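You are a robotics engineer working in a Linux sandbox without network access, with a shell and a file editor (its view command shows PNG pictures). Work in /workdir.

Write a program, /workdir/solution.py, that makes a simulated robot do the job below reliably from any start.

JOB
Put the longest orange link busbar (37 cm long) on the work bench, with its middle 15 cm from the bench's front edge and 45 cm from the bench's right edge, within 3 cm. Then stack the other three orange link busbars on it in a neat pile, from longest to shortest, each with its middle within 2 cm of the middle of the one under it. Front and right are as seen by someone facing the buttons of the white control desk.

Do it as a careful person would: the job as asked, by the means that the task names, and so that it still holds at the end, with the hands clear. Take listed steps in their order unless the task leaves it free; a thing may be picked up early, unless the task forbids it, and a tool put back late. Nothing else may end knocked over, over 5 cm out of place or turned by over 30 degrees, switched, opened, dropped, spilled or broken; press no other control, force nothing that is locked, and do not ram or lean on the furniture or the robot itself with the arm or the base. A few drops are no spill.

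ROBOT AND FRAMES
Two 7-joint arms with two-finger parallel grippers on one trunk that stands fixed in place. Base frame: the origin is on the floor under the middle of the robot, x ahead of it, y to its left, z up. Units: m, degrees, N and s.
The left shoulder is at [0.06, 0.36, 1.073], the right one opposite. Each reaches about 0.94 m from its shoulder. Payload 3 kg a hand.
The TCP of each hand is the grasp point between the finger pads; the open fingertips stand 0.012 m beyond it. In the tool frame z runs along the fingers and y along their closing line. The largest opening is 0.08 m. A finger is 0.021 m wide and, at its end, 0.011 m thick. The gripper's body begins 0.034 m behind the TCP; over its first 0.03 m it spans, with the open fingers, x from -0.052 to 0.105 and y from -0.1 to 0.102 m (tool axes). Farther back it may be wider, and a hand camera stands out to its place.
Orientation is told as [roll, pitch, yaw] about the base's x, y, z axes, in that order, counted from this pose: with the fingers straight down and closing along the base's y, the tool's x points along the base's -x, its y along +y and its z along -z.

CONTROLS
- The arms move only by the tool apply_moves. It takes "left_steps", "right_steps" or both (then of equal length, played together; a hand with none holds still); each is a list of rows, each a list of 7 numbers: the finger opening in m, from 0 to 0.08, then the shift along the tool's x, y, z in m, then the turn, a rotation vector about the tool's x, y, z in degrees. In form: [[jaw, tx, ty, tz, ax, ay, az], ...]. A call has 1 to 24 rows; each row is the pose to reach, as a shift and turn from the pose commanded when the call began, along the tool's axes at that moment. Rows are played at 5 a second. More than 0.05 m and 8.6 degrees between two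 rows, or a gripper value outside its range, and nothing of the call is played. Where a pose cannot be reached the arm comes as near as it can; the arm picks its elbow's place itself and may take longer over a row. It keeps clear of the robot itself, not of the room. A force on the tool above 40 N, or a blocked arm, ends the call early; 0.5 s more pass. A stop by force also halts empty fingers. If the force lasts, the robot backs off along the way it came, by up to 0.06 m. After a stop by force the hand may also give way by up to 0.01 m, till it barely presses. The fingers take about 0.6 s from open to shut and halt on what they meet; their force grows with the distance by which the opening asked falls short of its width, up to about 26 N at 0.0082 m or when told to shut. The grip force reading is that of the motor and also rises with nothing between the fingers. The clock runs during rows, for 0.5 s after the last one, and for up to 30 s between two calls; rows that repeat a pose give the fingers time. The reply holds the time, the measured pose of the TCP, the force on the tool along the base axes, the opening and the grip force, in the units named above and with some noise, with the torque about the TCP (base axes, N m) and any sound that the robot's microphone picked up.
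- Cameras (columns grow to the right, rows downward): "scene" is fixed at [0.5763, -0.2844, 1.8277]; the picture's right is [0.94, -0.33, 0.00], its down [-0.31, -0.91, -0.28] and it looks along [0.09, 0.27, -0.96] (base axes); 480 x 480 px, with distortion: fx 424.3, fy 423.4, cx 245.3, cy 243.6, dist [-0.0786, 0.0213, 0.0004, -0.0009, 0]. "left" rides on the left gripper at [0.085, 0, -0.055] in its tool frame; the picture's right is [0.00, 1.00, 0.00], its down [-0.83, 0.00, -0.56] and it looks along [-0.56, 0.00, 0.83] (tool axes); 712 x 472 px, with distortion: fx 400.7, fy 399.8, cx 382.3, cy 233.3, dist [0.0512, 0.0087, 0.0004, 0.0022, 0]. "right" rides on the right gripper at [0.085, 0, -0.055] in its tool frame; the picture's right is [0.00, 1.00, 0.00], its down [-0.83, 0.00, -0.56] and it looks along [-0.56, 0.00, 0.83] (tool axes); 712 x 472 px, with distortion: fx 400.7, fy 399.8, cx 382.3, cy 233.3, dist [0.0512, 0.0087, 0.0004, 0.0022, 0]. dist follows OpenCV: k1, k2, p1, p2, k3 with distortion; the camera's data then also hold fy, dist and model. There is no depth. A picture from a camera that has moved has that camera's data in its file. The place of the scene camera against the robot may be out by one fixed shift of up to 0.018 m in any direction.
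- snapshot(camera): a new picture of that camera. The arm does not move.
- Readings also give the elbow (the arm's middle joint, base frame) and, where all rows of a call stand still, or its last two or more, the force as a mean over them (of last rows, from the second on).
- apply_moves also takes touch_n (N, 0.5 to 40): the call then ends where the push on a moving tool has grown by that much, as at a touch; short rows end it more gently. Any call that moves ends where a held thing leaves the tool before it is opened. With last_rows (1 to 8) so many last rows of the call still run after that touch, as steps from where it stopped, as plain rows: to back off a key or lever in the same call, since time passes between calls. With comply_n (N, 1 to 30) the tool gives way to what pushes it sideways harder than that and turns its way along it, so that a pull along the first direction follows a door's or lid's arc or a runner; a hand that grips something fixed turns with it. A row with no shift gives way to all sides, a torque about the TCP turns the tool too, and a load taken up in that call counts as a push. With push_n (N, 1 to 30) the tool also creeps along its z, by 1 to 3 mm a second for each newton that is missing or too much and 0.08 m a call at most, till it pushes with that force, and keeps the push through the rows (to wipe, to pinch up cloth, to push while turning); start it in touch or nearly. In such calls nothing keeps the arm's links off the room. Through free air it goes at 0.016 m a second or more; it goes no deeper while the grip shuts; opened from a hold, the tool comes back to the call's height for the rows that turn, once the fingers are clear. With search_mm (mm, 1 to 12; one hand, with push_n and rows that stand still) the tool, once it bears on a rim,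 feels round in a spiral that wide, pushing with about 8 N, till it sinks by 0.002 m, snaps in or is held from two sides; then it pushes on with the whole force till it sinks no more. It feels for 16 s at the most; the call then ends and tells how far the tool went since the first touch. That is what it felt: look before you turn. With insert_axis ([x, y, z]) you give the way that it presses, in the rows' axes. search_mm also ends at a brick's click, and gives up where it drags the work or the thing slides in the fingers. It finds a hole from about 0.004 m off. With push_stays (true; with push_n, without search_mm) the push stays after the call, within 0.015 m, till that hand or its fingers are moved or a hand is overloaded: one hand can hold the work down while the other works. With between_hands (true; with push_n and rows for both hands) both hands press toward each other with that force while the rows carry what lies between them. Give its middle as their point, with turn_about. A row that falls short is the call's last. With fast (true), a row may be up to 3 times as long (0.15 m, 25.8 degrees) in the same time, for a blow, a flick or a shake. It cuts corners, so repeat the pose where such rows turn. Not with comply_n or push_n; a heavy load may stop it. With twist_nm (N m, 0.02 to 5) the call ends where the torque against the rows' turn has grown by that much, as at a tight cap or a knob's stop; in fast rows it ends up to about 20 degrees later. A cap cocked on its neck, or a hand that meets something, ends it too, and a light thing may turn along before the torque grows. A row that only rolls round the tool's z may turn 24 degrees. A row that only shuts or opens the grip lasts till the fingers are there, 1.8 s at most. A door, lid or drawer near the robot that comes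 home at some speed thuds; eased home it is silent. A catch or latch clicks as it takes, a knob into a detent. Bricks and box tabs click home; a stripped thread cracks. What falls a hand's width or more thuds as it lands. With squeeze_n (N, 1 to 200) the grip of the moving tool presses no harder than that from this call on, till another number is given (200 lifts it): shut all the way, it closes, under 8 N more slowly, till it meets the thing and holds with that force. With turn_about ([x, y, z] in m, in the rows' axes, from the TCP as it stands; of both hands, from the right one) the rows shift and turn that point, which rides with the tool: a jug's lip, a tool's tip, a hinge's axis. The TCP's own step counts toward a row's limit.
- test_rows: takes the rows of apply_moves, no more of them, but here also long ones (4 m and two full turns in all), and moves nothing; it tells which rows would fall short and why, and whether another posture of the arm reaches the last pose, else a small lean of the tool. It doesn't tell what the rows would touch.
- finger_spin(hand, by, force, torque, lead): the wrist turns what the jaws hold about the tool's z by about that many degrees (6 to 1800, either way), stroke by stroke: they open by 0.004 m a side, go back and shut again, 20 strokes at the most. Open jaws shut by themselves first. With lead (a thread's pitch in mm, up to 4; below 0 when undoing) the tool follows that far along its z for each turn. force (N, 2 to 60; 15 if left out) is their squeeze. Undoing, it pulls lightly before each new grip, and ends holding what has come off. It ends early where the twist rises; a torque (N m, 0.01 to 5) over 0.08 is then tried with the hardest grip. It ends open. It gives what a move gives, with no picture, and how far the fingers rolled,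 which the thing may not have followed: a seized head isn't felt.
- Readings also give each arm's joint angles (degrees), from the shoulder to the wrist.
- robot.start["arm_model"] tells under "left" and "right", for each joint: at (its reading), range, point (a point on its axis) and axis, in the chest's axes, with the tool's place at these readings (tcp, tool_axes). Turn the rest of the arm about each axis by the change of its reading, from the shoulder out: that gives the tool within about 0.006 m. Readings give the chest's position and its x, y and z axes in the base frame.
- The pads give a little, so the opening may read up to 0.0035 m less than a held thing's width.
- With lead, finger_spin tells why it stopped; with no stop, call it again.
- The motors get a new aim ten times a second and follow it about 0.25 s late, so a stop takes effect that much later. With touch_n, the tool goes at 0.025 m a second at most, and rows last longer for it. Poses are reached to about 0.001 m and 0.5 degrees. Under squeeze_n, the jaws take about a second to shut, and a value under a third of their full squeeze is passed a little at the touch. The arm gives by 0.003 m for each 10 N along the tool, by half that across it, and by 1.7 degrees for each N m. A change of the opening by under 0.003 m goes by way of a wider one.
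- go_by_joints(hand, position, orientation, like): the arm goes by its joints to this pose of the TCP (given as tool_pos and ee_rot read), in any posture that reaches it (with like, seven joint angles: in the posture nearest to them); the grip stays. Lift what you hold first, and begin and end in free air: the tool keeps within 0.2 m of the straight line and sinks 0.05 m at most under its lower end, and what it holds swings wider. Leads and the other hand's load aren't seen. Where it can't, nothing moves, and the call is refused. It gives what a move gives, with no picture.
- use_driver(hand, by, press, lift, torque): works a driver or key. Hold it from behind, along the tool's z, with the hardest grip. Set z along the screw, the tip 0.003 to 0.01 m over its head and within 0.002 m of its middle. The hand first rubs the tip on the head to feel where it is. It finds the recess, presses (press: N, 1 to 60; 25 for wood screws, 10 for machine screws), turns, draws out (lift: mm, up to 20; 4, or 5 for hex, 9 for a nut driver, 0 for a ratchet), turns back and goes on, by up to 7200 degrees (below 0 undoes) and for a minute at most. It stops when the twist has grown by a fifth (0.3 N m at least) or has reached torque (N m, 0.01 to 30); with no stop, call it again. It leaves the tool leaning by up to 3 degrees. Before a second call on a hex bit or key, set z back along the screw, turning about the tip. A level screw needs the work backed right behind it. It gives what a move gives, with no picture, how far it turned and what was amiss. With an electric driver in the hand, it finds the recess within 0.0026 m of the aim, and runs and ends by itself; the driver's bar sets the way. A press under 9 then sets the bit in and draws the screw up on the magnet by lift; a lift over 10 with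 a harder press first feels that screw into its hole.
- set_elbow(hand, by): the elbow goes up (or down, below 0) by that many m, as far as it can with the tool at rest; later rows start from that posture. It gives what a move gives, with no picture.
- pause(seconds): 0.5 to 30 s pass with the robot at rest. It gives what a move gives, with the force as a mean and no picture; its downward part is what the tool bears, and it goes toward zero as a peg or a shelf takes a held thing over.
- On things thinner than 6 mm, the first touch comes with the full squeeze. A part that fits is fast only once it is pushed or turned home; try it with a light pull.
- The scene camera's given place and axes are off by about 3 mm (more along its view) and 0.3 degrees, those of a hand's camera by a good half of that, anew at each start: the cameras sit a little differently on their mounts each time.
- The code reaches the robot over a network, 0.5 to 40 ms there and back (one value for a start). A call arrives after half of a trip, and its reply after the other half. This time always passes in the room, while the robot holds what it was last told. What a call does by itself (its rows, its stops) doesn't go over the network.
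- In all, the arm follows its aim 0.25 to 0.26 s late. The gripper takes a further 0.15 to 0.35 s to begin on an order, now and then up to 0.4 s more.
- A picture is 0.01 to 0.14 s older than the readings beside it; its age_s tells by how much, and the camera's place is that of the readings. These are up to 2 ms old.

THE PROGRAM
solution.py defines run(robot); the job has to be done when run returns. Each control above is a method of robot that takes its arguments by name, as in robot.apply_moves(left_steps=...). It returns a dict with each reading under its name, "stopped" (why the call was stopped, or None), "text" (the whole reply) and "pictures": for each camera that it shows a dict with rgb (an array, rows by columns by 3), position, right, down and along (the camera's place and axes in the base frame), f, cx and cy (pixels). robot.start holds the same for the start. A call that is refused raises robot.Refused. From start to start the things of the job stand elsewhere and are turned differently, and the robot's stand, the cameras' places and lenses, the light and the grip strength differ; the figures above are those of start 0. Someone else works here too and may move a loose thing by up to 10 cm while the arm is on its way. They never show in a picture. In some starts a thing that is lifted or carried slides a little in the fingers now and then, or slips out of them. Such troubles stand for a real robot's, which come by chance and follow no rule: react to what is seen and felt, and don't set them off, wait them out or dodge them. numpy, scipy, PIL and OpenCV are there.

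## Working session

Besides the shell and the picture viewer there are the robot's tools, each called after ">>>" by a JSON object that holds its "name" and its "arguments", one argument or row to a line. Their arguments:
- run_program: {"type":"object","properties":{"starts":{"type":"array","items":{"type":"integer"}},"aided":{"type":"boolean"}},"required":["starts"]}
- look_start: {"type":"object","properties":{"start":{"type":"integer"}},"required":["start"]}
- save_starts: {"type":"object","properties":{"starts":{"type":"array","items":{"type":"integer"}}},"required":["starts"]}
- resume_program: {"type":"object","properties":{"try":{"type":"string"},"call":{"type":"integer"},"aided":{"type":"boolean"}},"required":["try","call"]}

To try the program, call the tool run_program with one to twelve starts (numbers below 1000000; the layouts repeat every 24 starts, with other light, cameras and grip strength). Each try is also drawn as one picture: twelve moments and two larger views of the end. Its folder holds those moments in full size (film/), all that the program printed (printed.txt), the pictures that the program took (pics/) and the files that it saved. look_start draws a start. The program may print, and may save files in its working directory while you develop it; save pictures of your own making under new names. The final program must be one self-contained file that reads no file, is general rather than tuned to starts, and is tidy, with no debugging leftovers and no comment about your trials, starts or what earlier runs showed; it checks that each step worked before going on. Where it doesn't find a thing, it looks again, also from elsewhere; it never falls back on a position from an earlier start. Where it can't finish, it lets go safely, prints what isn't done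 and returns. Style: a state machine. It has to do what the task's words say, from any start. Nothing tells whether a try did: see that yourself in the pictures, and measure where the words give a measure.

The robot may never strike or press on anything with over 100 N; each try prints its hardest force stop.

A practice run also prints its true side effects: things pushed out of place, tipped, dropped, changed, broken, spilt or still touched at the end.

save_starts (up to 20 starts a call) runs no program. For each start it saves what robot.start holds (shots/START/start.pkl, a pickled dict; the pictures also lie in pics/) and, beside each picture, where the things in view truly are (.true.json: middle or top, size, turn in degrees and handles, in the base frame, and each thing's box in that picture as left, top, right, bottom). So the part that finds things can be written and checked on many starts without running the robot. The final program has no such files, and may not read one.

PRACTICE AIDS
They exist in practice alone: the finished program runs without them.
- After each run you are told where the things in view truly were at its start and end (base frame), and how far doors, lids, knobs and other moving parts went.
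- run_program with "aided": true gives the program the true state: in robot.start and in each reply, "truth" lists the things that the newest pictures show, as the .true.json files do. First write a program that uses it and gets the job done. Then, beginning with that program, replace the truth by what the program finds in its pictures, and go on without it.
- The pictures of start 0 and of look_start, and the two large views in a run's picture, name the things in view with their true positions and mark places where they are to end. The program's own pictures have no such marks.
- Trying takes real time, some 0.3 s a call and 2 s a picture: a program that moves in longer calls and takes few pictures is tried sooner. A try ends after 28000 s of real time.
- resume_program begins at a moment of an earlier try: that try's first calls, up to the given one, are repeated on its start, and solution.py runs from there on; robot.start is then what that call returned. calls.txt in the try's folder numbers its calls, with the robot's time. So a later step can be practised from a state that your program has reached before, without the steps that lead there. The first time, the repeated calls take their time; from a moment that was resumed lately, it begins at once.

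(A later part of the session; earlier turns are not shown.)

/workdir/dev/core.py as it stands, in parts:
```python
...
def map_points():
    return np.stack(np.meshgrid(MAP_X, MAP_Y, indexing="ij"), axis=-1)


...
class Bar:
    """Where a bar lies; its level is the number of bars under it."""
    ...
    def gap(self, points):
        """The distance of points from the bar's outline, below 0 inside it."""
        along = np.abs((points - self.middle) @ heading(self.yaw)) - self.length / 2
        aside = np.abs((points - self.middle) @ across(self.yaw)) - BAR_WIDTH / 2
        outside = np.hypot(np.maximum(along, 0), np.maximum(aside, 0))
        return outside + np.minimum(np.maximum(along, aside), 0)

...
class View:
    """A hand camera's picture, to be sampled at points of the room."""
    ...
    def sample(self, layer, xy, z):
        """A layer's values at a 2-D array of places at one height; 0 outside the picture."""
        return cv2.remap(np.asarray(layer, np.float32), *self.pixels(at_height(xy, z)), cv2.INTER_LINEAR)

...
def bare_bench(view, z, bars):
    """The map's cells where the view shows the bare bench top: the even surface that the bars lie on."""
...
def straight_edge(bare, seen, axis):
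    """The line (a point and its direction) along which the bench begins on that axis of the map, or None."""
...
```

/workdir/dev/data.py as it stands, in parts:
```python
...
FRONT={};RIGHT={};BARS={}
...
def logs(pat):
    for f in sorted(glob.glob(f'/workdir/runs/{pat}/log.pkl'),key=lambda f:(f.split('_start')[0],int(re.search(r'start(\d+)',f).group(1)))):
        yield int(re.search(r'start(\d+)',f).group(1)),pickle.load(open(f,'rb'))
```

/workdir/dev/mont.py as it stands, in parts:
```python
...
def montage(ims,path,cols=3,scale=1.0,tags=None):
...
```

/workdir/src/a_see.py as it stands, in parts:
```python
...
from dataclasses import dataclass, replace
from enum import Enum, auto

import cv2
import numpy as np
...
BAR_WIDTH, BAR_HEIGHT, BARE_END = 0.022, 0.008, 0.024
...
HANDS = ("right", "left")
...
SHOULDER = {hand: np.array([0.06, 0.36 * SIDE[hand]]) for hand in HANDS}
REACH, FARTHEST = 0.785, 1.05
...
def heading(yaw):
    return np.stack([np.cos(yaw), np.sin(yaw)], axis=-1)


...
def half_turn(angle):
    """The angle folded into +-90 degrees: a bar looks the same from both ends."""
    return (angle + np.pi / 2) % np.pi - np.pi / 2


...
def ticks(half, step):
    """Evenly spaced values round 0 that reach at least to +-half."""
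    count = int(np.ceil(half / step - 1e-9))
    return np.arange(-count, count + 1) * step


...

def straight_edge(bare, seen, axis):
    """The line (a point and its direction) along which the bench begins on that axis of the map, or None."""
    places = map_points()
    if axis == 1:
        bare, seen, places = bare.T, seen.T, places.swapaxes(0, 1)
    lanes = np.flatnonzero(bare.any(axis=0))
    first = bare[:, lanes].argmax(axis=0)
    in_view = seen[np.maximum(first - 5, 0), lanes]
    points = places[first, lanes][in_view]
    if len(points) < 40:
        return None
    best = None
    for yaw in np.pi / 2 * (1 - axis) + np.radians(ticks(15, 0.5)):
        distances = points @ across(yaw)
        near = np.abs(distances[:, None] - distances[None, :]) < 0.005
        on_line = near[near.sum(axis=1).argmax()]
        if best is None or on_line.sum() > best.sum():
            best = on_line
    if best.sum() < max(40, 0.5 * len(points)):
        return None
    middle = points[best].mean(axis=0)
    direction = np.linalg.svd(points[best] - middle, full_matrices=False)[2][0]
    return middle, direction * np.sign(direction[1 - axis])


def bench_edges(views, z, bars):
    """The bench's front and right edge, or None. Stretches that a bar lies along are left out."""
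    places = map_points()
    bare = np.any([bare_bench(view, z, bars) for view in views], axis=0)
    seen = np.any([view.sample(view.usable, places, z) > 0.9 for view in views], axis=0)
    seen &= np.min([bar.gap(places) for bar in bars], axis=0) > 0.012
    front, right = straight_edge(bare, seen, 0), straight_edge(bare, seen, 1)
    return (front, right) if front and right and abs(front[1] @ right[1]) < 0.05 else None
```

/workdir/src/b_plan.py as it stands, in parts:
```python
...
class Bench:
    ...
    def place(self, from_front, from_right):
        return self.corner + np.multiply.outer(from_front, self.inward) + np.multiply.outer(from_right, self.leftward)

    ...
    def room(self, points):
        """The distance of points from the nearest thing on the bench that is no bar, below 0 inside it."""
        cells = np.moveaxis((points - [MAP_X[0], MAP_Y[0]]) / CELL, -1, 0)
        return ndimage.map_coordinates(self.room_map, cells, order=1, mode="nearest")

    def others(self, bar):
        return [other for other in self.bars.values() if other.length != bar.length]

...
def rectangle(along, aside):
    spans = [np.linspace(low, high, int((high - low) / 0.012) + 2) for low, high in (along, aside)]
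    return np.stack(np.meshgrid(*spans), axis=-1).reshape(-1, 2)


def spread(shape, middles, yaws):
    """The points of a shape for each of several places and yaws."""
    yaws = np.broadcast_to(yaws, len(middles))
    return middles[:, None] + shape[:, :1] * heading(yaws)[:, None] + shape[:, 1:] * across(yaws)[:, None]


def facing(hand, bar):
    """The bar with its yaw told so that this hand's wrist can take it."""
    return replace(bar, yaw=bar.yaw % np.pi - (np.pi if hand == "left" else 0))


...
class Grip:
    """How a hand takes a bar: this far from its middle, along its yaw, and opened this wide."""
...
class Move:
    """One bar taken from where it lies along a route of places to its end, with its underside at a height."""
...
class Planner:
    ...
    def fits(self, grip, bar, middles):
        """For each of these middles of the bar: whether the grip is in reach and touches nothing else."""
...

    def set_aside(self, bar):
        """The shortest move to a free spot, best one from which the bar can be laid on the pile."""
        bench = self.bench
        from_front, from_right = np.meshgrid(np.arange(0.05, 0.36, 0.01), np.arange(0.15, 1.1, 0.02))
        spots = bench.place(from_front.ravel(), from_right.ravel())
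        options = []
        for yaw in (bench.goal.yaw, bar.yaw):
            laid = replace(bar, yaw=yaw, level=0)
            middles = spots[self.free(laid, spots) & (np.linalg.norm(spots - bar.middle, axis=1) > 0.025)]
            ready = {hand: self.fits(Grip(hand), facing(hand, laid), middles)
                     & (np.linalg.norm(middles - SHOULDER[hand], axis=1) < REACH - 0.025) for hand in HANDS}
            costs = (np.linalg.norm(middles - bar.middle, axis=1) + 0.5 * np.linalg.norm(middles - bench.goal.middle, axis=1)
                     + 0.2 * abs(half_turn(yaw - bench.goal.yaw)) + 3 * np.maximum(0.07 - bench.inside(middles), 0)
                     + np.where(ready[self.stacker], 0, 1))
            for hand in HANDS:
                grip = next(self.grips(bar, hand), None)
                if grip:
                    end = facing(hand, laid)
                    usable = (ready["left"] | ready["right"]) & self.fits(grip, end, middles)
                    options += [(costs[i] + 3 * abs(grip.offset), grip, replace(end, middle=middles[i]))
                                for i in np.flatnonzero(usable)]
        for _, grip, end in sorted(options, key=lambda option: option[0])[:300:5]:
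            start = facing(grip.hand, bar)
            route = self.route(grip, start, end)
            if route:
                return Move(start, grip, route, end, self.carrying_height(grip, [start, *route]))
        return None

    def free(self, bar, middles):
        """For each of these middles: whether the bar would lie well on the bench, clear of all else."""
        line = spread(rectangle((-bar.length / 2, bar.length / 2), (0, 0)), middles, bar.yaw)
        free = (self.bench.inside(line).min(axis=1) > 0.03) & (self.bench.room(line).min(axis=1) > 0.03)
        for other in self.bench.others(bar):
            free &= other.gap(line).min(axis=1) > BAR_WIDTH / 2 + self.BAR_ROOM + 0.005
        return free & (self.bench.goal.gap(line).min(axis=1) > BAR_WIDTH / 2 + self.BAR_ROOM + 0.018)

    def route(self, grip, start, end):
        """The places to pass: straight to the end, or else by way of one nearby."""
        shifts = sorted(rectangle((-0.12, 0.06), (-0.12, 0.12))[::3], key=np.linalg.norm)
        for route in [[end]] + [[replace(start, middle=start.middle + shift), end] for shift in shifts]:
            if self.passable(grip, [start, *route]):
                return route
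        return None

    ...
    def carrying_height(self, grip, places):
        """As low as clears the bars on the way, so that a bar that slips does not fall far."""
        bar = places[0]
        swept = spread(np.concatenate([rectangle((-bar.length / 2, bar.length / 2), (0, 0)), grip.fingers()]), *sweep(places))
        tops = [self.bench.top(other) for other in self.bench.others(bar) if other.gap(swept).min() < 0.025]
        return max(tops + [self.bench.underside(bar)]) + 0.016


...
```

```bash
cd /workdir && cat src/c_act.py; cat dev/build.sh dev/footer.py dev/t7.py dev/data.py
```

```text
# ------------------------------------------------------------------ moving

def tool_axes(roll, pitch, yaw):
    return Rotation.from_euler("xyz", [roll, pitch, yaw]).as_matrix() @ np.diag([-1.0, 1.0, -1.0])


class Arms:
    """Moves the hands in the base frame and keeps the newest readings."""

    def __init__(self, robot):
        self.robot = robot
        self.reading = robot.start
        self.opening = {hand: FULL_OPENING for hand in HANDS}
        self.camera_error = {hand: 0.0 for hand in HANDS}  # along the fingers' closing line

    def tcp(self, hand):
        return np.array(self.reading[f"{hand}_tool_pos"], float)

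    def angles(self, hand):
        """Roll, pitch and yaw; the yaw is told within the turn that the wrist allows."""
        roll, pitch, yaw = np.radians(self.reading[f"{hand}_ee_rot"])
        centre = -SIDE[hand] * np.pi / 2
        return np.array([roll, pitch, centre + (yaw - centre + np.pi) % (2 * np.pi) - np.pi])

    def yaw(self, hand):
        return self.angles(hand)[2]

    def width(self, hand):
        return self.reading[f"{hand}_grip_width"]

    def holds(self, hand):
        return self.opening[hand] == 0 and 0.006 < self.width(hand) < BAR_WIDTH + 0.004

    def move(self, goals, step=0.04, **options):
        """Takes each named hand straight to a position and a yaw. Tells whether all got there."""
        while True:
            ways = {hand: np.array([*position, 0, 0, yaw]) - [*self.tcp(hand), *self.angles(hand)]
                    for hand, (position, yaw) in goals.items()}
            turn = min(4 * step, 0.13)
            count = int(max(max(np.linalg.norm(way[:3]) / step, abs(way[5]) / turn) for way in ways.values())) + 1
            shares = np.arange(1, min(count, 22) + 1) / count
            rows = {f"{hand}_steps": [self._row(hand, way * share) for share in [*shares, shares[-1]]]
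                    for hand, way in ways.items()}
            self.reading = self.robot.apply_moves(**rows, **options)
            if self.reading["stopped"] or not all(
                    np.linalg.norm(self.tcp(hand) - goals[hand][0] + way[:3] * (1 - shares[-1])) < 0.006
                    for hand, way in ways.items()):
                return False
            if count == len(shares):
                return True

    def _row(self, hand, change):
        now = tool_axes(*self.angles(hand))
        turn = Rotation.from_matrix(now.T @ tool_axes(*(self.angles(hand) + change[3:]))).as_rotvec(degrees=True)
        return [self.opening[hand], *map(float, now.T @ change[:3]), *map(float, turn)]

    def go(self, hand, xy, z, yaw, step=0.04, **options):
        return self.move({hand: (at_height(xy, z), yaw)}, step, **options)

    def rise(self, hand, z, step=0.02):
        return self.go(hand, self.tcp(hand)[:2], max(z, self.tcp(hand)[2]), self.yaw(hand), step)

    def feel_down(self, hand, xy, z, yaw):
        """Sinks slowly towards z. Tells whether the hand, or what it holds, came to rest on something."""
        self.go(hand, xy, z, yaw, step=0.0018, touch_n=4)
        return bool(self.reading["stopped"])

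    def set_opening(self, hand, opening):
        self.opening[hand] = opening
        self.reading = self.robot.apply_moves(**{f"{hand}_steps": [[opening, 0, 0, 0, 0, 0, 0]] * 5})

    def look(self, hand):
        picture = dict(self.robot.snapshot(camera=hand)["pictures"][hand])
        for key in ("position", "right", "down", "along"):
            picture[key] = np.asarray(picture[key], float)
        axes = tool_axes(*self.angles(hand))
        picture["position"] = picture["position"] - self.camera_error[hand] * axes[:, 1]
        return View(picture, self.tcp(hand), axes, self.width(hand))


# ------------------------------------------------------- the state machine

class State(Enum):
    FIND_BENCH = auto()
    SURVEY = auto()
    PLAN = auto()
    APPROACH = auto()
    GRIP = auto()
    CARRY = auto()
    CHECK_PILE = auto()
    SET_DOWN = auto()
    RELEASE = auto()
    WITHDRAW = auto()
    FINISH = auto()
    DONE = auto()


class Job:
    """Each state is the method of its name, which does one step, checks it and returns the next state."""

    MOST_SURVEYS = 40
    HOVER = 0.13  # the TCP's height over the bench for a look at one bar

    def __init__(self, robot):
        self.arms = Arms(robot)
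        self.bench = None
        self.move = None
        self.surveys = 0
        self.fruitless_plans = 0
        self.failed_grips = []
        self.hang = 0.0  # from the TCP down to the held bar's underside
        self.trouble = "the tries ran out"

    def run(self):
        state = State.FIND_BENCH
        while state is not State.DONE:
            try:
                state = getattr(self, state.name.lower())()
            except self.arms.robot.Refused as refusal:
                print(f"The robot refused a call in {state.name}: {refusal}")
                self.trouble = "the robot refused a call"
                state = {State.FIND_BENCH: State.FINISH, State.WITHDRAW: State.FINISH,
                         State.FINISH: State.DONE}.get(state, State.WITHDRAW if self.move else State.FINISH)
        self.report()

    def look_from(self, right, left, z):
        """Both hand cameras' views ahead from these places."""
        self.arms.opening = {hand: FULL_OPENING for hand in HANDS}
        self.arms.move({"right": (at_height(right, z), 0.0), "left": (at_height(left, z), 0.0)})
        return [self.arms.look(hand) for hand in HANDS]

    def find_bench(self):
        """Finds the bench's height from two views of the bars, and then its front and right edge."""
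        views = []
        for shift in np.array([(0, 0), (-0.1, -0.15), (0.06, 0.12), (-0.05, -0.3)]):
            near = self.look_from(shift + (0.45, -0.5), shift + (0.45, 0.3), 1.3)
            far = self.look_from(shift + (0.57, -0.3), shift + (0.57, 0.22), 1.3)
            views += near + far
            bars_at = height_of_bars(list(zip(views[0::4] + views[1::4], views[2::4] + views[3::4])),
                                     np.arange(0.7, 1.0, 0.004))
            if bars_at is None:
                continue
            z = bars_at - BAR_HEIGHT / 2
            bars = best_of([seen for view in views for seen in find_bars(view, z + BAR_HEIGHT)])
            edges = bench_edges(views, z, bars) if bars else None
            if edges:
                self.bench = Bench(z, *edges)
                for bar in bars:
                    self.bench.record(bar)
                self.bench.update_room(views)
                return State.SURVEY
        self.trouble = "the bench's edges or the bars were not found"
        return State.FINISH

    def survey(self):
        """Looks over the bench, from further places too while a bar is missing."""
        bench = self.bench
        self.surveys += 1
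        known, views, sightings = bench.bars, [], []
        lookouts = [(0.0, 0.37, 0.87), (0.08, 0.22, 0.68), (0.04, 0.55, 1.05)]
        first = self.fruitless_plans % len(lookouts)
        for from_front, right, left in lookouts[first:] + lookouts[:first]:
            new = self.look_from(bench.place(from_front, right), bench.place(from_front, left), bench.z + 0.42)
            views += new
            sightings += [seen for view in new for seen in find_bars(view, bench.z + BAR_HEIGHT)]
            bench.bars = known
            bench.update_bars(views, sightings, self.move and self.move.bar.length)
            if len(bench.bars) == len(BAR_LENGTHS):
                break
        if bench.bars:
            bench.update_room(views)
        return State.PLAN

    def plan(self):
        count = self.bench.piled()
        if count == len(BAR_LENGTHS) or self.surveys > self.MOST_SURVEYS:
            return State.FINISH
        found = BAR_LENGTHS[count] in self.bench.bars
        self.move = Planner(self.bench, self.failed_grips).next_move() if found else None
        if self.move:
            self.fruitless_plans = 0
            return State.APPROACH
        self.fruitless_plans += 1
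        if self.fruitless_plans < 3:
            return State.SURVEY
        self.trouble = "no safe way to move the next bar was found" if found else "the next bar was not found"
        return State.FINISH

    def approach(self):
        """Comes down over the bar in two stages, and at each makes sure that it still lies there."""
        arms, bench, move = self.arms, self.bench, self.move
        grip, hand = move.grip, move.grip.hand
        idle = HANDS[1 - HANDS.index(hand)]
        arms.opening[hand] = grip.opening
        goals = {hand: (at_height(grip.tcp(move.bar), bench.z + self.HOVER), move.bar.yaw),
                 idle: (at_height(SHOULDER[idle] + (0.34, 0.14 * SIDE[idle]), bench.z + 0.4), 0.0)}
        for tolerance in ((0.025, 0.022, 6), (0.012, 0.007, 3)):
            if not arms.move(goals):
                return self.grip_failed("the hand did not get over the bar")
            seen = locate(arms.look(hand), move.bar, bench.top(move.bar), along=0.12, aside=0.025)
            if not (seen and seen.centred and seen.bar.lies_like(move.bar, *tolerance)):
                print("The bar is not where it was seen before; looking again.")
                return State.WITHDRAW
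            move.bar = bench.bars[seen.bar.length] = bench.settled(seen.bar)
            goals = {hand: (at_height(grip.tcp(move.bar), bench.top(move.bar) + 0.04), move.bar.yaw)}
        return State.GRIP

    def grip(self):
        """Feels for the bench beside the bar, or stops at the bar under it, and shuts the fingers just above."""
        arms, bench, move = self.arms, self.bench, self.move
        bar, hand, spot = move.bar, move.grip.hand, move.grip.tcp(move.bar)
        flush = bench.underside(bar) + FINGERTIP
        if not arms.go(hand, spot, flush + BAR_HEIGHT + 0.006, bar.yaw, step=0.008):
            return self.grip_failed("the hand was stopped above the bar")
        touched = arms.feel_down(hand, spot, flush - (0.012 if bar.level == 0 else -0.001), bar.yaw)
        error = arms.tcp(hand)[2] - flush
        if bar.level == 0 and touched and (error < 0.003 or (error < 0.0065 and not bench.felt)):
            bench.z, bench.felt, flush = bench.z + error, True, flush + error
        elif error > 0.003 or bar.level == 0:
            return self.grip_failed("the fingers did not come down beside the bar")
        arms.go(hand, spot, flush + 0.001, bar.yaw)
        arms.set_opening(hand, 0.0)
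        if not arms.holds(hand):
            return self.grip_failed("the fingers did not close on the bar")
        self.hang = arms.tcp(hand)[2] - bench.underside(bar)
        return State.CARRY

    def grip_failed(self, why):
        print(f"No grip: {why}.")
        self.failed_grips.append(self.move.grip.tcp(self.move.bar))
        return State.WITHDRAW

    def carry(self):
        arms, move = self.arms, self.move
        hand, z = move.grip.hand, move.height + self.hang
        arrived = arms.rise(hand, z, step=0.006)
        if arrived and arms.holds(hand):
            self.check_hold(arms.look(hand))
        for place in move.route:
            arrived = arrived and arms.holds(hand) and arms.go(hand, move.grip.tcp(place), z, place.yaw, step=0.02)
        if not (arrived and arms.holds(hand)):
            return self.carry_failed()
        return State.CHECK_PILE if move.end.level else State.SET_DOWN

    def carry_failed(self):
        if self.arms.holds(self.move.grip.hand):
            print("The hand was stopped on its way; setting the bar down there.")
        else:
            print("The bar slipped out of the fingers.")
            self.bench.record(self.held_bar())
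        return State.WITHDRAW

    def held_bar(self):
        hand = self.move.grip.hand
        yaw = self.arms.yaw(hand)
        return replace(self.move.bar, middle=self.arms.tcp(hand)[:2] - self.move.grip.offset * heading(yaw), yaw=yaw)

    def bar_at_fingers(self, view):
        """The bar between the fingers as the view shows it, or None."""
        top = self.arms.tcp(self.move.grip.hand)[2] - self.hang + BAR_HEIGHT
        seen = locate(view, self.held_bar(), top, along=0.08, aside=0.008, degrees=3)
        return seen.bar if seen and seen.centred else None

    def check_hold(self, view):
        """Measures where along the bar the fingers hold it. They centre it, so what shows aside is the camera's error."""
        arms, move = self.arms, self.move
        hand, bar = move.grip.hand, self.bar_at_fingers(view)
        if bar:
            from_middle = arms.tcp(hand)[:2] - bar.middle
            move.grip = replace(move.grip, offset=from_middle @ heading(bar.yaw))
            arms.camera_error[hand] = np.clip(arms.camera_error[hand] - from_middle @ across(bar.yaw), -0.005, 0.005)

    def check_pile(self):
        """Looks at the pile from beside it, and aims at where its top bar lies now."""
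        arms, bench, move = self.arms, self.bench, self.move
        hand, below = move.grip.hand, bench.bars[BAR_LENGTHS[move.end.level - 1]]
        seen = locate(arms.look(hand), below, bench.top(below), along=0.08, aside=0.02)
        if seen and seen.centred and not seen.bar.lies_like(below, 0.007, 0.004, 2):
            bench.bars[below.length] = seen.bar
        if not seen or bench.piled() < move.end.level:
            print("The pile is not as it was left; putting the bar back.")
            move.end = replace(move.bar, middle=move.bar.middle)
            for place in move.route[-2::-1]:
                arms.go(hand, move.grip.tcp(place), move.height + self.hang, place.yaw, step=0.02)
        else:
            move.end = facing(hand, bench.target(move.end.level))
        return State.SET_DOWN

    def set_down(self):
        """Goes over the move's end, allows for any slide in the fingers, and sinks till the bar rests."""
        arms, bench, move = self.arms, self.bench, self.move
        hand, end = move.grip.hand, move.end
        rest = bench.underside(end) + self.hang
        if not (arms.go(hand, move.grip.tcp(end), move.height + self.hang, end.yaw, step=0.02) and arms.holds(hand)):
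            return self.carry_failed()
        self.check_hold(arms.look(hand))
        if not (arms.go(hand, move.grip.tcp(end), rest + 0.008, end.yaw, step=0.006) and arms.holds(hand)):
            return self.carry_failed()
        rested = arms.feel_down(hand, move.grip.tcp(end), rest - 0.008, end.yaw)
        if not arms.holds(hand):
            return self.carry_failed()
        return State.RELEASE if rested else State.WITHDRAW

    def release(self):
        """Opens the fingers and measures where the bar has come to lie."""
        arms, hand = self.arms, self.move.grip.hand
        arms.set_opening(hand, self.move.grip.opening - 0.002)
        self.bench.record(self.bar_at_fingers(arms.look(hand)) or self.held_bar())
        return State.WITHDRAW

    def withdraw(self):
        """Sets down whatever is still held, right where it is, and lifts the hand straight up."""
        arms, hand = self.arms, self.move.grip.hand
        if arms.holds(hand):
            arms.feel_down(hand, arms.tcp(hand)[:2], self.bench.z + FINGERTIP - 0.005, arms.yaw(hand))
            self.bench.record(self.held_bar())
        if arms.opening[hand] == 0 and arms.width(hand) > 0.006:
            arms.set_opening(hand, arms.width(hand) + 0.012)
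        arms.rise(hand, self.bench.z + self.HOVER)
        return State.SURVEY if self.surveys <= self.MOST_SURVEYS else State.FINISH

    def finish(self):
        """Takes both hands up and back from the bench."""
        self.arms.move({hand: (at_height(SHOULDER[hand] + (0.36, 0), 1.25), 0.0) for hand in HANDS})
        return State.DONE

    def report(self):
        count = self.bench.piled() if self.bench else 0
        if count == len(BAR_LENGTHS):
            print("Done: the four busbars are piled at the spot, from longest to shortest.")
        else:
            missing = ", ".join(f"{length * 100:.0f} cm" for length in BAR_LENGTHS[count:])
            print(f"Not done: {self.trouble}. Busbars that are not in their place: {missing}.")


def run(robot):
    Job(robot).run()
#!/bin/bash
cd /workdir; cat src/a_see.py src/b_plan.py src/c_act.py > dev/core.py
if [ "$1" = final ]; then cp dev/core.py solution.py; else cat dev/core.py dev/footer.py > solution.py; fi
python3 -c "import ast;ast.parse(open('/workdir/solution.py').read())"


# ---- development logging
import pickle as _pickle, time as _time, traceback as _tb
_LOG = []
def _fmt(b): return f"{b.length}:({b.middle[0]:.4f},{b.middle[1]:.4f},{np.degrees(b.yaw):.1f},L{b.level})"
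def run(robot):
    job = Job(robot); cur = {'s': ''}
    def truth(r): return [(t['size'][0], t['centre'], t['yaw'], t['tilt']) for t in r.get('truth') or [] if t['name'] == 'link busbar']
    class Proxy:
        start = robot.start; Refused = robot.Refused
        def __getattr__(self, n): return getattr(robot, n)
        def snapshot(self, camera):
            r = robot.snapshot(camera=camera); p = dict(r['pictures'][camera]); a = job.arms
            p['rgb'] = cv2.imencode('.png', p['rgb'])[1]
            _LOG.append(dict(tag=cur['s'], hand=camera, pic=p, pose=(a.tcp(camera), tool_axes(*a.angles(camera))), jaw=a.width(camera), truth=r.get('truth'), t=a.reading['time_s']))
            print('      snap', len(_LOG) - 1, camera, truth(r) or '')
            return r
        def apply_moves(self, **k):
            r = robot.apply_moves(**k)
            for h in HANDS:
                if h + '_steps' in k and (r['stopped'] or job.arms.opening[h] == 0 or 'touch_n' in k):
                    print('      ', r['time_s'], h, r[h + '_tool_pos'], r[h + '_ee_rot'], 'F', r[h + '_ft_force'], 'M', r[h + '_moment'], 'w', r[h + '_grip_width'], r[h + '_grip_force'], (r['stopped'] or '')[:110])
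            for line in r['text'].split('\n'):
                if not line.startswith(('left', 'right', 'time_s', 'chest', 'stopped in row')): print('       TEXT', line[:200])
            return r
    job.arms.robot = Proxy()
    def wrap(name):
        f = getattr(job, name)
        def g():
            cur['s'] = name; t = _time.process_time(); s = f()
            print(f"[{job.arms.reading['time_s']}] {name} -> {s.name} cpu {_time.process_time() - t:.1f}")
            b, m = job.bench, job.move
            if name == 'find_bench' and b: print('   BENCH', round(b.z, 4), b.corner.round(4), _fmt(b.goal))
            if name in ('survey', 'release'): print('   BARS', *map(_fmt, b.bars.values()), 'piled', b.piled())
            if name == 'plan' and s is State.APPROACH: print('   MOVE', m.grip.hand, round(m.grip.offset, 3), m.grip.opening, _fmt(m.bar), '->', *map(_fmt, m.route), '=>', _fmt(m.end), round(m.height, 3))
            if name == 'approach': print('   AT', _fmt(m.bar))
            if name in ('carry', 'set_down'): print('   HOLD', round(m.grip.offset, 4), 'cam', round(job.arms.camera_error[m.grip.hand], 4), 'hang', round(job.hang, 4), 'z', round(b.z, 4))
            return s
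        setattr(job, name, g)
    for s in State:
        if s is not State.DONE: wrap(s.name.lower())
    try: job.run()
    except Exception: print(_tb.format_exc())
    _pickle.dump(_LOG, open('log.pkl', 'wb'))
import sys,time;sys.path[:0]=['dev']
from data import *; from mont import montage
from core import *
def V(e): return View(e['pic'],*e['pose'],e['jaw'])
def fmt(b): return f"({b.middle[0]:.3f},{b.middle[1]:.3f},{np.degrees(b.yaw):.0f})"
ims=[];tags=[]
for i,l in logs('005_*'):
    vs=[V(e) for e in l]; S=[s for v in vs for s in find_bars(v,.868)]
    bad=[(s.bar.length,fmt(s.bar)) for s in S if np.hypot(*(s.bar.middle-BARS[i][s.bar.length]['centre'][:2]))>.015]
    bars=best_of(S); ed=bench_edges(vs,.86,bars); b=Bench(.86,*ed)
    for x in bars: b.record(x)
    b.update_room(vs); out=[];t0=time.time()
    im=np.dstack([b.taken*120]*3).astype('u1'); im[b.inside(map_points())<0]=(0,0,70)
    for x in bars: im[x.gap(map_points())<0]=(255,120,0)
    while b.piled()<4 and len(out)<12:
        m=Planner(b,[]).next_move()
        if not m: out.append('NONE'); break
        out.append(f"{m.bar.length*1000:.0f}{m.grip.hand[0]}{m.grip.offset:+.2f}"+('*' if len(m.route)>1 else '')+('' if m.end.lies_like(b.goal,.002,.002,1) else fmt(m.end))); b.record(m.end)
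        im[np.abs(m.end.gap(map_points()))<.002]=(0,255,0)
    print(i,(b.corner-[FRONT[i],RIGHT[i]]).round(4),bad,*out,round(time.time()-t0,1)); ims.append(im[60:220,120:450][::-1,::-1]); tags.append(i)
montage(ims,'dev/m.png',4,1,tags)
import pickle,glob,json,re,numpy as np
from scipy.spatial.transform import Rotation as Rot
R0=np.diag([-1.,1,-1])
FRONT={};RIGHT={};BARS={}
for i in range(24):
    th=[t for c in('scene','left','right') for t in json.load(open(f'/workdir/shots/{i}/pics/000_{c}.true.json'))['things']]
    BARS[i]={t['size'][0]:t for t in th if t['name']=='link busbar'}
    m=[t for t in th if t['name']=='main switch']; m=m[0]['centre'] if m else [.915,.266]
    FRONT[i]=m[0]-.31; RIGHT[i]=m[1]-.876
def starts():
    for i in range(24):
        s=pickle.load(open(f'/workdir/shots/{i}/start.pkl','rb'))
        for h in('right','left'):
            yield dict(start=i,tag='start',hand=h,pic=s['pictures'][h],pose=(np.array(s[h+'_tool_pos']),R0),jaw=.08,truth=list(BARS[i].values()))
def logs(pat):
    for f in sorted(glob.glob(f'/workdir/runs/{pat}/log.pkl'),key=lambda f:(f.split('_start')[0],int(re.search(r'start(\d+)',f).group(1)))):
        yield int(re.search(r'start(\d+)',f).group(1)),pickle.load(open(f,'rb'))
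```

View /workdir/start0/pics/000_scene.png

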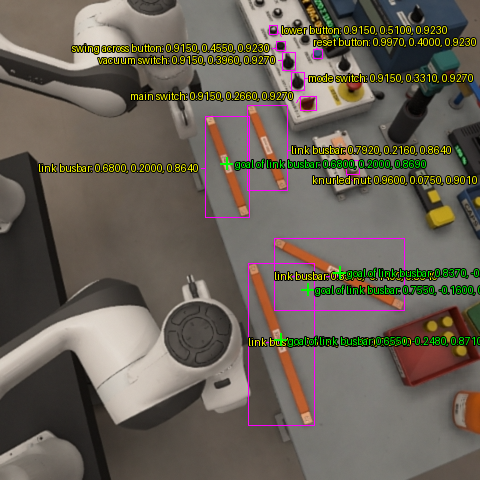

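```bash
cd /workdir; python3 - <<'E'
import sys;sys.path[:0]=['dev']
from data import *
for i in range(24):
    print(i,round(FRONT[i],3),round(RIGHT[i],3),' '.join(f"{int(L*1000)}:({t['centre'][0]-FRONT[i]:.3f},{t['centre'][1]-RIGHT[i]:.3f},{t['yaw']:.0f}) r={np.hypot(t['centre'][0]-.06,abs(t['centre'][1])-.36):.3f}" for L,t in sorted(BARS[i].items(),reverse=True)))
E
```

```text
0 0.605 -0.61 368:(0.050,0.362,-90) r=0.605 328:(0.232,0.461,-47) r=0.805 288:(0.075,0.810,-90) r=0.640 248:(0.187,0.826,90) r=0.746
1 0.505 -0.56 368:(0.031,0.446,-90) r=0.536 328:(0.205,0.487,121) r=0.711 288:(0.075,0.810,-90) r=0.532 248:(0.142,0.870,86) r=0.589
2 0.555 -0.56 368:(0.036,0.334,-90) r=0.548 328:(0.212,0.394,96) r=0.733 288:(0.077,0.792,93) r=0.586 248:(0.175,0.810,-90) r=0.679
3 0.555 -0.61 368:(0.034,0.435,-90) r=0.560 328:(0.195,0.506,86) r=0.736 288:(0.075,0.810,-90) r=0.592 248:(0.137,0.817,-98) r=0.650
4 0.555 -0.56 368:(0.035,0.372,-90) r=0.557 328:(0.230,0.475,-121) r=0.775 288:(0.075,0.810,-90) r=0.581 248:(0.175,0.810,-90) r=0.679
5 0.555 -0.61 368:(0.034,0.455,-90) r=0.567 328:(0.233,0.461,143) r=0.758 288:(0.068,0.843,-61) r=0.577 248:(0.175,0.810,-90) r=0.689
6 0.505 -0.61 368:(0.037,0.363,-90) r=0.495 328:(0.241,0.425,-87) r=0.708 288:(0.075,0.810,-90) r=0.544 248:(0.168,0.873,-103) r=0.621
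7 0.605 -0.61 368:(0.045,0.410,-90) r=0.611 328:(0.255,0.447,155) r=0.824 288:(0.075,0.810,-90) r=0.640 248:(0.175,0.810,-90) r=0.738
8 0.505 -0.61 368:(0.039,0.547,-90) r=0.568 328:(0.235,0.410,-90) r=0.699 288:(0.075,0.810,-90) r=0.544 248:(0.180,0.797,-91) r=0.649
9 0.555 -0.61 368:(0.043,0.389,-90) r=0.556 328:(0.232,0.534,-86) r=0.781 288:(0.075,0.810,-90) r=0.592 248:(0.182,0.826,56) r=0.692
10 0.555 -0.61 368:(0.058,0.452,-90) r=0.589 328:(0.242,0.375,-91) r=0.748 288:(0.075,0.810,-90) r=0.592 248:(0.162,0.836,-109) r=0.671
11 0.605 -0.61 368:(0.043,0.375,-90) r=0.601 328:(0.243,0.460,54) r=0.816 288:(0.075,0.810,-90) r=0.640 248:(0.183,0.868,-96) r=0.735
12 0.605 -0.61 368:(0.058,0.425,-90) r=0.628 328:(0.198,0.381,100) r=0.754 288:(0.075,0.861,-101) r=0.630 248:(0.175,0.810,-90) r=0.738
13 0.555 -0.61 368:(0.042,0.389,-90) r=0.555 328:(0.215,0.490,-117) r=0.749 288:(0.068,0.839,-80) r=0.578 248:(0.190,0.832,-79) r=0.699
14 0.555 -0.61 368:(0.026,0.511,-90) r=0.583 328:(0.208,0.387,84) r=0.716 288:(0.061,0.880,-98) r=0.563 248:(0.173,0.890,-108) r=0.673
15 0.555 -0.66 368:(0.031,0.492,-90) r=0.560 328:(0.227,0.454,152) r=0.738 288:(0.075,0.810,-90) r=0.607 248:(0.176,0.911,61) r=0.680
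16 0.555 -0.61 368:(0.032,0.486,-90) r=0.577 328:(0.233,0.346,-95) r=0.734 288:(0.075,0.810,-90) r=0.592 248:(0.174,0.860,118) r=0.678
17 0.555 -0.66 368:(0.039,0.319,-90) r=0.534 328:(0.246,0.371,90) r=0.744 288:(0.075,0.810,-90) r=0.607 248:(0.175,0.810,-90) r=0.702
18 0.505 -0.66 368:(0.027,0.297,-90) r=0.472 328:(0.200,0.316,-85) r=0.645 288:(0.075,0.810,-90) r=0.561 248:(0.175,0.810,-90) r=0.655
19 0.605 -0.61 368:(0.040,0.436,-90) r=0.614 328:(0.236,0.471,-51) r=0.812 288:(0.075,0.877,78) r=0.627 248:(0.185,0.783,-88) r=0.754
20 0.605 -0.61 368:(0.033,0.484,-90) r=0.624 328:(0.210,0.332,-94) r=0.759 288:(0.075,0.810,-90) r=0.640 248:(0.175,0.810,-90) r=0.738
21 0.555 -0.66 368:(0.038,0.494,-90) r=0.567 328:(0.236,0.504,102) r=0.759 288:(0.075,0.810,-90) r=0.607 248:(0.175,0.810,-90) r=0.702
22 0.555 -0.61 368:(0.029,0.498,-90) r=0.580 328:(0.231,0.498,97) r=0.767 288:(0.075,0.810,-90) r=0.592 248:(0.163,0.873,80) r=0.665
23 0.555 -0.66 368:(0.057,0.339,-90) r=0.553 328:(0.235,0.410,-90) r=0.738 288:(0.075,0.810,-90) r=0.607 248:(0.201,0.860,86) r=0.714
```

```bash
cd /workdir && cat > dev/t8.py <<'E'
import sys,time;sys.path[:0]=['dev']
from data import *; from mont import montage
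from core import *
def V(e): return View(e['pic'],*e['pose'],e['jaw'])
ims=[];tags=[]
for i,l in logs('005_*'):
    vs=[V(e) for e in l]; bars=[Bar(L,np.array(t['centre'][:2]),np.radians(t['yaw'])) for L,t in BARS[i].items()]
    places=map_points(); z=.86
    bare=np.any([bare_bench(v,z,bars) for v in vs],axis=0)
    seen=np.any([v.sample(v.usable,places,z)>.9 for v in vs],axis=0)
    seen&=np.min([b.gap(places) for b in bars],axis=0)>.012
    im=np.dstack([bare*200,seen*100,seen*100]).astype('u1')
    f,r=straight_edge(bare,seen,0),straight_edge(bare,seen,1)
    print(i,f and (round(f[0][0]-FRONT[i],4),f[1].round(3)),r and (round(r[0][1]-RIGHT[i],4),r[1].round(3)))
    ims.append(im[30:260,100:550][::-1,::-1]);tags.append(i)
montage(ims,'dev/m.png',3,1,tags)
E
bash dev/build.sh; python3 dev/t8.py
```

```text
0 (np.float64(0.0077), array([-0.002,  1.   ])) (np.float64(0.0056), array([ 1.   , -0.005]))
3 (np.float64(0.0054), array([-0.001,  1.   ])) (np.float64(0.0022), array([1.   , 0.001]))
5 (np.float64(0.0075), array([-0.003,  1.   ])) (np.float64(-0.0019), array([ 1.   , -0.001]))
6 (np.float64(0.0079), array([-0.004,  1.   ])) None
9 (np.float64(0.0047), array([-0.006,  1.   ])) (np.float64(0.0019), array([ 1.   , -0.002]))
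10 (np.float64(0.0073), array([-0.007,  1.   ])) (np.float64(0.0018), array([ 1.   , -0.003]))
12 (np.float64(0.007), array([-0.,  1.])) (np.float64(0.0021), array([1., 0.]))
16 (np.float64(0.0075), array([-0.001,  1.   ])) (np.float64(-0.0026), array([ 1.   , -0.007]))
17 (np.float64(0.0065), array([-0.004,  1.   ])) (np.float64(0.0042), array([1., 0.]))
18 (np.float64(0.0077), array([-0.004,  1.   ])) (np.float64(0.0033), array([1., 0.]))
21 (np.float64(0.0062), array([-0.005,  1.   ])) (np.float64(0.006), array([1.   , 0.001]))
22 (np.float64(0.0064), array([-0.004,  1.   ])) None
```

View /workdir/dev/m.png

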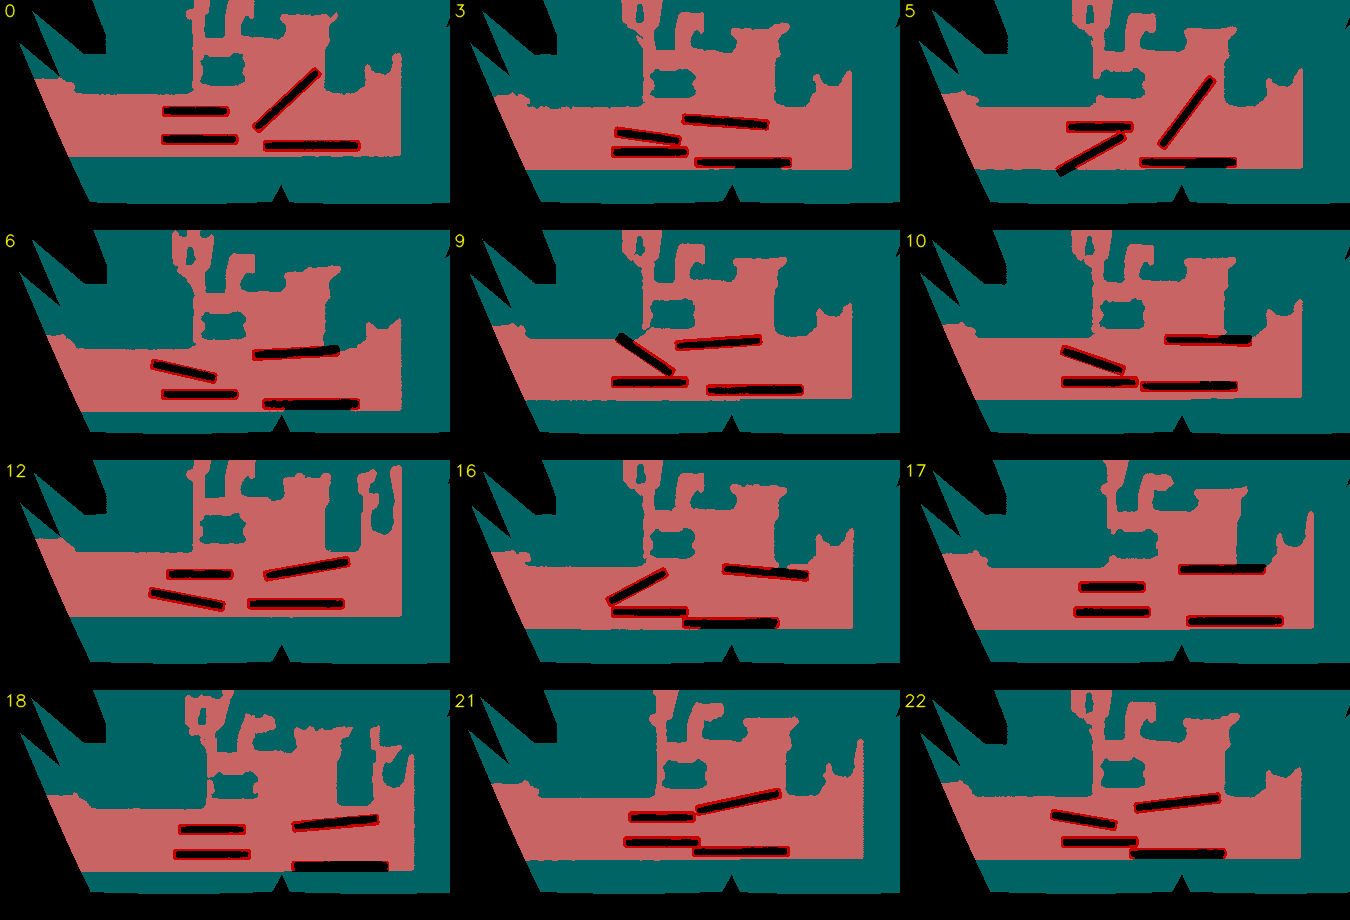

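```bash
cd /workdir && python3 - <<'E'
p='src/a_see.py'; s=open(p).read()
a=s.index('def straight_edge'); b=s.index('def bench_edges')
s=s[:a]+'''def straight_edge(bare, seen, axis):
    """The line (a point and its direction) along which the bench begins on that axis of the map, or None."""
    places = map_points()
    if axis == 1:
        bare, seen, places = bare.T, seen.T, places.swapaxes(0, 1)
    lanes = np.flatnonzero(bare.any(axis=0))
    first = bare[:, lanes].argmax(axis=0)
    points, in_view = places[first, lanes], seen[np.maximum(first - 5, 0), lanes]
    best_score, best = 40, None
    for yaw in np.pi / 2 * axis + np.radians(ticks(15, 0.5)) if len(points) else ():
        depths = points @ heading(yaw)
        inside = depths[None, :] - depths[:, None]
        on_line = (np.abs(inside) < 0.005) & in_view
        scores = on_line.sum(axis=1) - 2 * (inside < -0.012).sum(axis=1)
        if scores.max() > best_score:
            best_score, best = scores.max(), points[on_line[scores.argmax()]]
    if best is None:
        return None
    direction = np.linalg.svd(best - best.mean(axis=0), full_matrices=False)[2][0]
    return best.mean(axis=0), direction * np.sign(direction[1 - axis])


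'''+s[b:]
open(p,'w').write(s)

p='src/b_plan.py'; s=open(p).read()
a=s.index('    def set_aside'); b=s.index('    def route')
s=s[:a]+'''    def set_aside(self, bar):
        """The shortest move to a free spot, best one from which the bar can be laid on the pile."""
        bench = self.bench
        from_front, from_right = np.meshgrid(np.arange(0.05, 0.36, 0.01), np.arange(0.15, 1.1, 0.02))
        spots = bench.place(from_front.ravel(), from_right.ravel())
        spots = spots[np.linalg.norm(spots - bar.middle, axis=1) > 0.025]
        grips = [grip for hand in HANDS for grip in islice(self.grips(bar, hand), 1)]
        options = []
        for yaw in (bench.goal.yaw, bar.yaw):
            laid = replace(bar, yaw=yaw, level=0)
            middles, costs = self.rate_spots(laid, spots)
            costs += np.linalg.norm(middles - bar.middle, axis=1) + 0.2 * abs(half_turn(yaw - bench.goal.yaw))
            for grip in grips:
                end = facing(grip.hand, laid)
                options += [(costs[i] + 3 * abs(grip.offset), grip, replace(end, middle=middles[i]))
                            for i in np.flatnonzero(self.fits(grip, end, middles))]
        for _, grip, end in sorted(options, key=lambda option: option[0])[:300:5]:
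            start = facing(grip.hand, bar)
            route = self.route(grip, start, end)
            if route:
                return Move(start, grip, route, end, self.carrying_height(grip, [start, *route]))
        return None

    def rate_spots(self, bar, middles):
        """Those of these middles at which the bar lies clear of all else and can be taken again, and their costs."""
        bench = self.bench
        line = spread(rectangle((-bar.length / 2, bar.length / 2), (0, 0)), middles, bar.yaw)
        gaps = np.min([other.gap(line).min(axis=1) for other in [bench.goal, *bench.others(bar)]], axis=0)
        spare = gaps - BAR_WIDTH / 2 - self.BAR_ROOM
        free = (spare > 0.008) & (bench.inside(line).min(axis=1) > 0.03) & (bench.room(line).min(axis=1) > 0.03)
        middles, spare = middles[free], spare[free]
        costs = np.full(len(middles), np.inf)
        for hand in HANDS:
            stretch = np.linalg.norm(middles - SHOULDER[hand], axis=1) - (REACH - 0.03)
            cost = (hand != self.stacker) + 4 * np.maximum(stretch, 0)
            costs = np.minimum(costs, np.where(self.fits(Grip(hand), facing(hand, bar), middles), cost, np.inf))
        costs += (0.5 * np.linalg.norm(middles - bench.goal.middle, axis=1) + 5 * np.maximum(0.02 - spare, 0)
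                  + 3 * np.maximum(0.07 - bench.inside(middles), 0))
        return middles[costs < np.inf], costs[costs < np.inf]

'''+s[b:]
open(p,'w').write(s)
p='src/a_see.py'; s=open(p).read()
s=s.replace("from enum import Enum, auto\n","from enum import Enum, auto\nfrom itertools import islice\n")
open(p,'w').write(s)
E
bash dev/build.sh; timeout 560 python3 dev/t7.py
```

```text
0 [0.0042 0.0001] [] 328r+0.05*(0.818,-0.219,90) 368r+0.00 328r+0.00 288l+0.00(0.678,0.060,-90) 288r+0.00 NONE 0.4
3 [ 0.001 -0.003] [] 328r+0.00(0.776,-0.123,90) 368r+0.00 328r+0.00 288r-0.02 248l+0.00(0.635,0.117,-90) 248r+0.00 0.3
5 [ 0.0042 -0.0074] [] 328r+0.00*(0.778,-0.187,90) 368r+0.00 328r+0.00 288l+0.00(0.627,0.133,-90) 288r+0.00 248l+0.04(0.637,0.113,-90) 248r+0.00 0.5
6 [ 0.0056 -0.0008] [] 368r+0.00 328r+0.01 288r+0.00 248l+0.07(0.588,0.179,-90) 248r+0.00 0.2
9 [ 0.0033 -0.0042] [] 368r+0.00 328r+0.00 288r-0.02 248l+0.05(0.634,0.116,-90) 248r+0.00 0.2
10 [ 0.0072 -0.0047] [] 368r+0.00 328r+0.06(0.779,-0.183,90) 328r+0.00 288r-0.02 248l+0.02(0.637,0.116,-90) 248r+0.00 0.3
12 [ 0.002  -0.0029] [] 328r+0.00(0.827,-0.243,90) 368r+0.00 328r+0.00 288l+0.00(0.677,0.077,-90) 288r+0.00 248l+0.03(0.687,0.057,-90) 248r+0.00 0.5
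16 [ 0.0035 -0.0078] [] 368r+0.00 328r+0.08(0.768,-0.188,90) 328r+0.00 288r-0.02 248l-0.08(0.637,0.112,-90) 248r+0.00 0.4
17 [ 0.0044 -0.0018] [] 368r+0.00 328r+0.06(0.778,-0.231,90) 328r+0.00 288r+0.00 248l+0.04(0.636,0.088,-90) 248r+0.00 0.4
18 [ 0.0055 -0.0025] [] 328r+0.04(0.729,-0.292,90) 368r+0.00 328r+0.00 288r+0.00 248r-0.03(0.618,0.148,90) 248r+0.00 0.3
21 [ 0.0047 -0.0003] [] 368r+0.00 328r+0.00 288r+0.00 248l+0.03(0.636,0.090,-90) 248r+0.00 0.3
22 [ 0.0044 -0.0001] [] 368r+0.00 328r+0.00 288r-0.02 248l+0.07(0.636,0.120,-90) 248r+0.00 0.2
```

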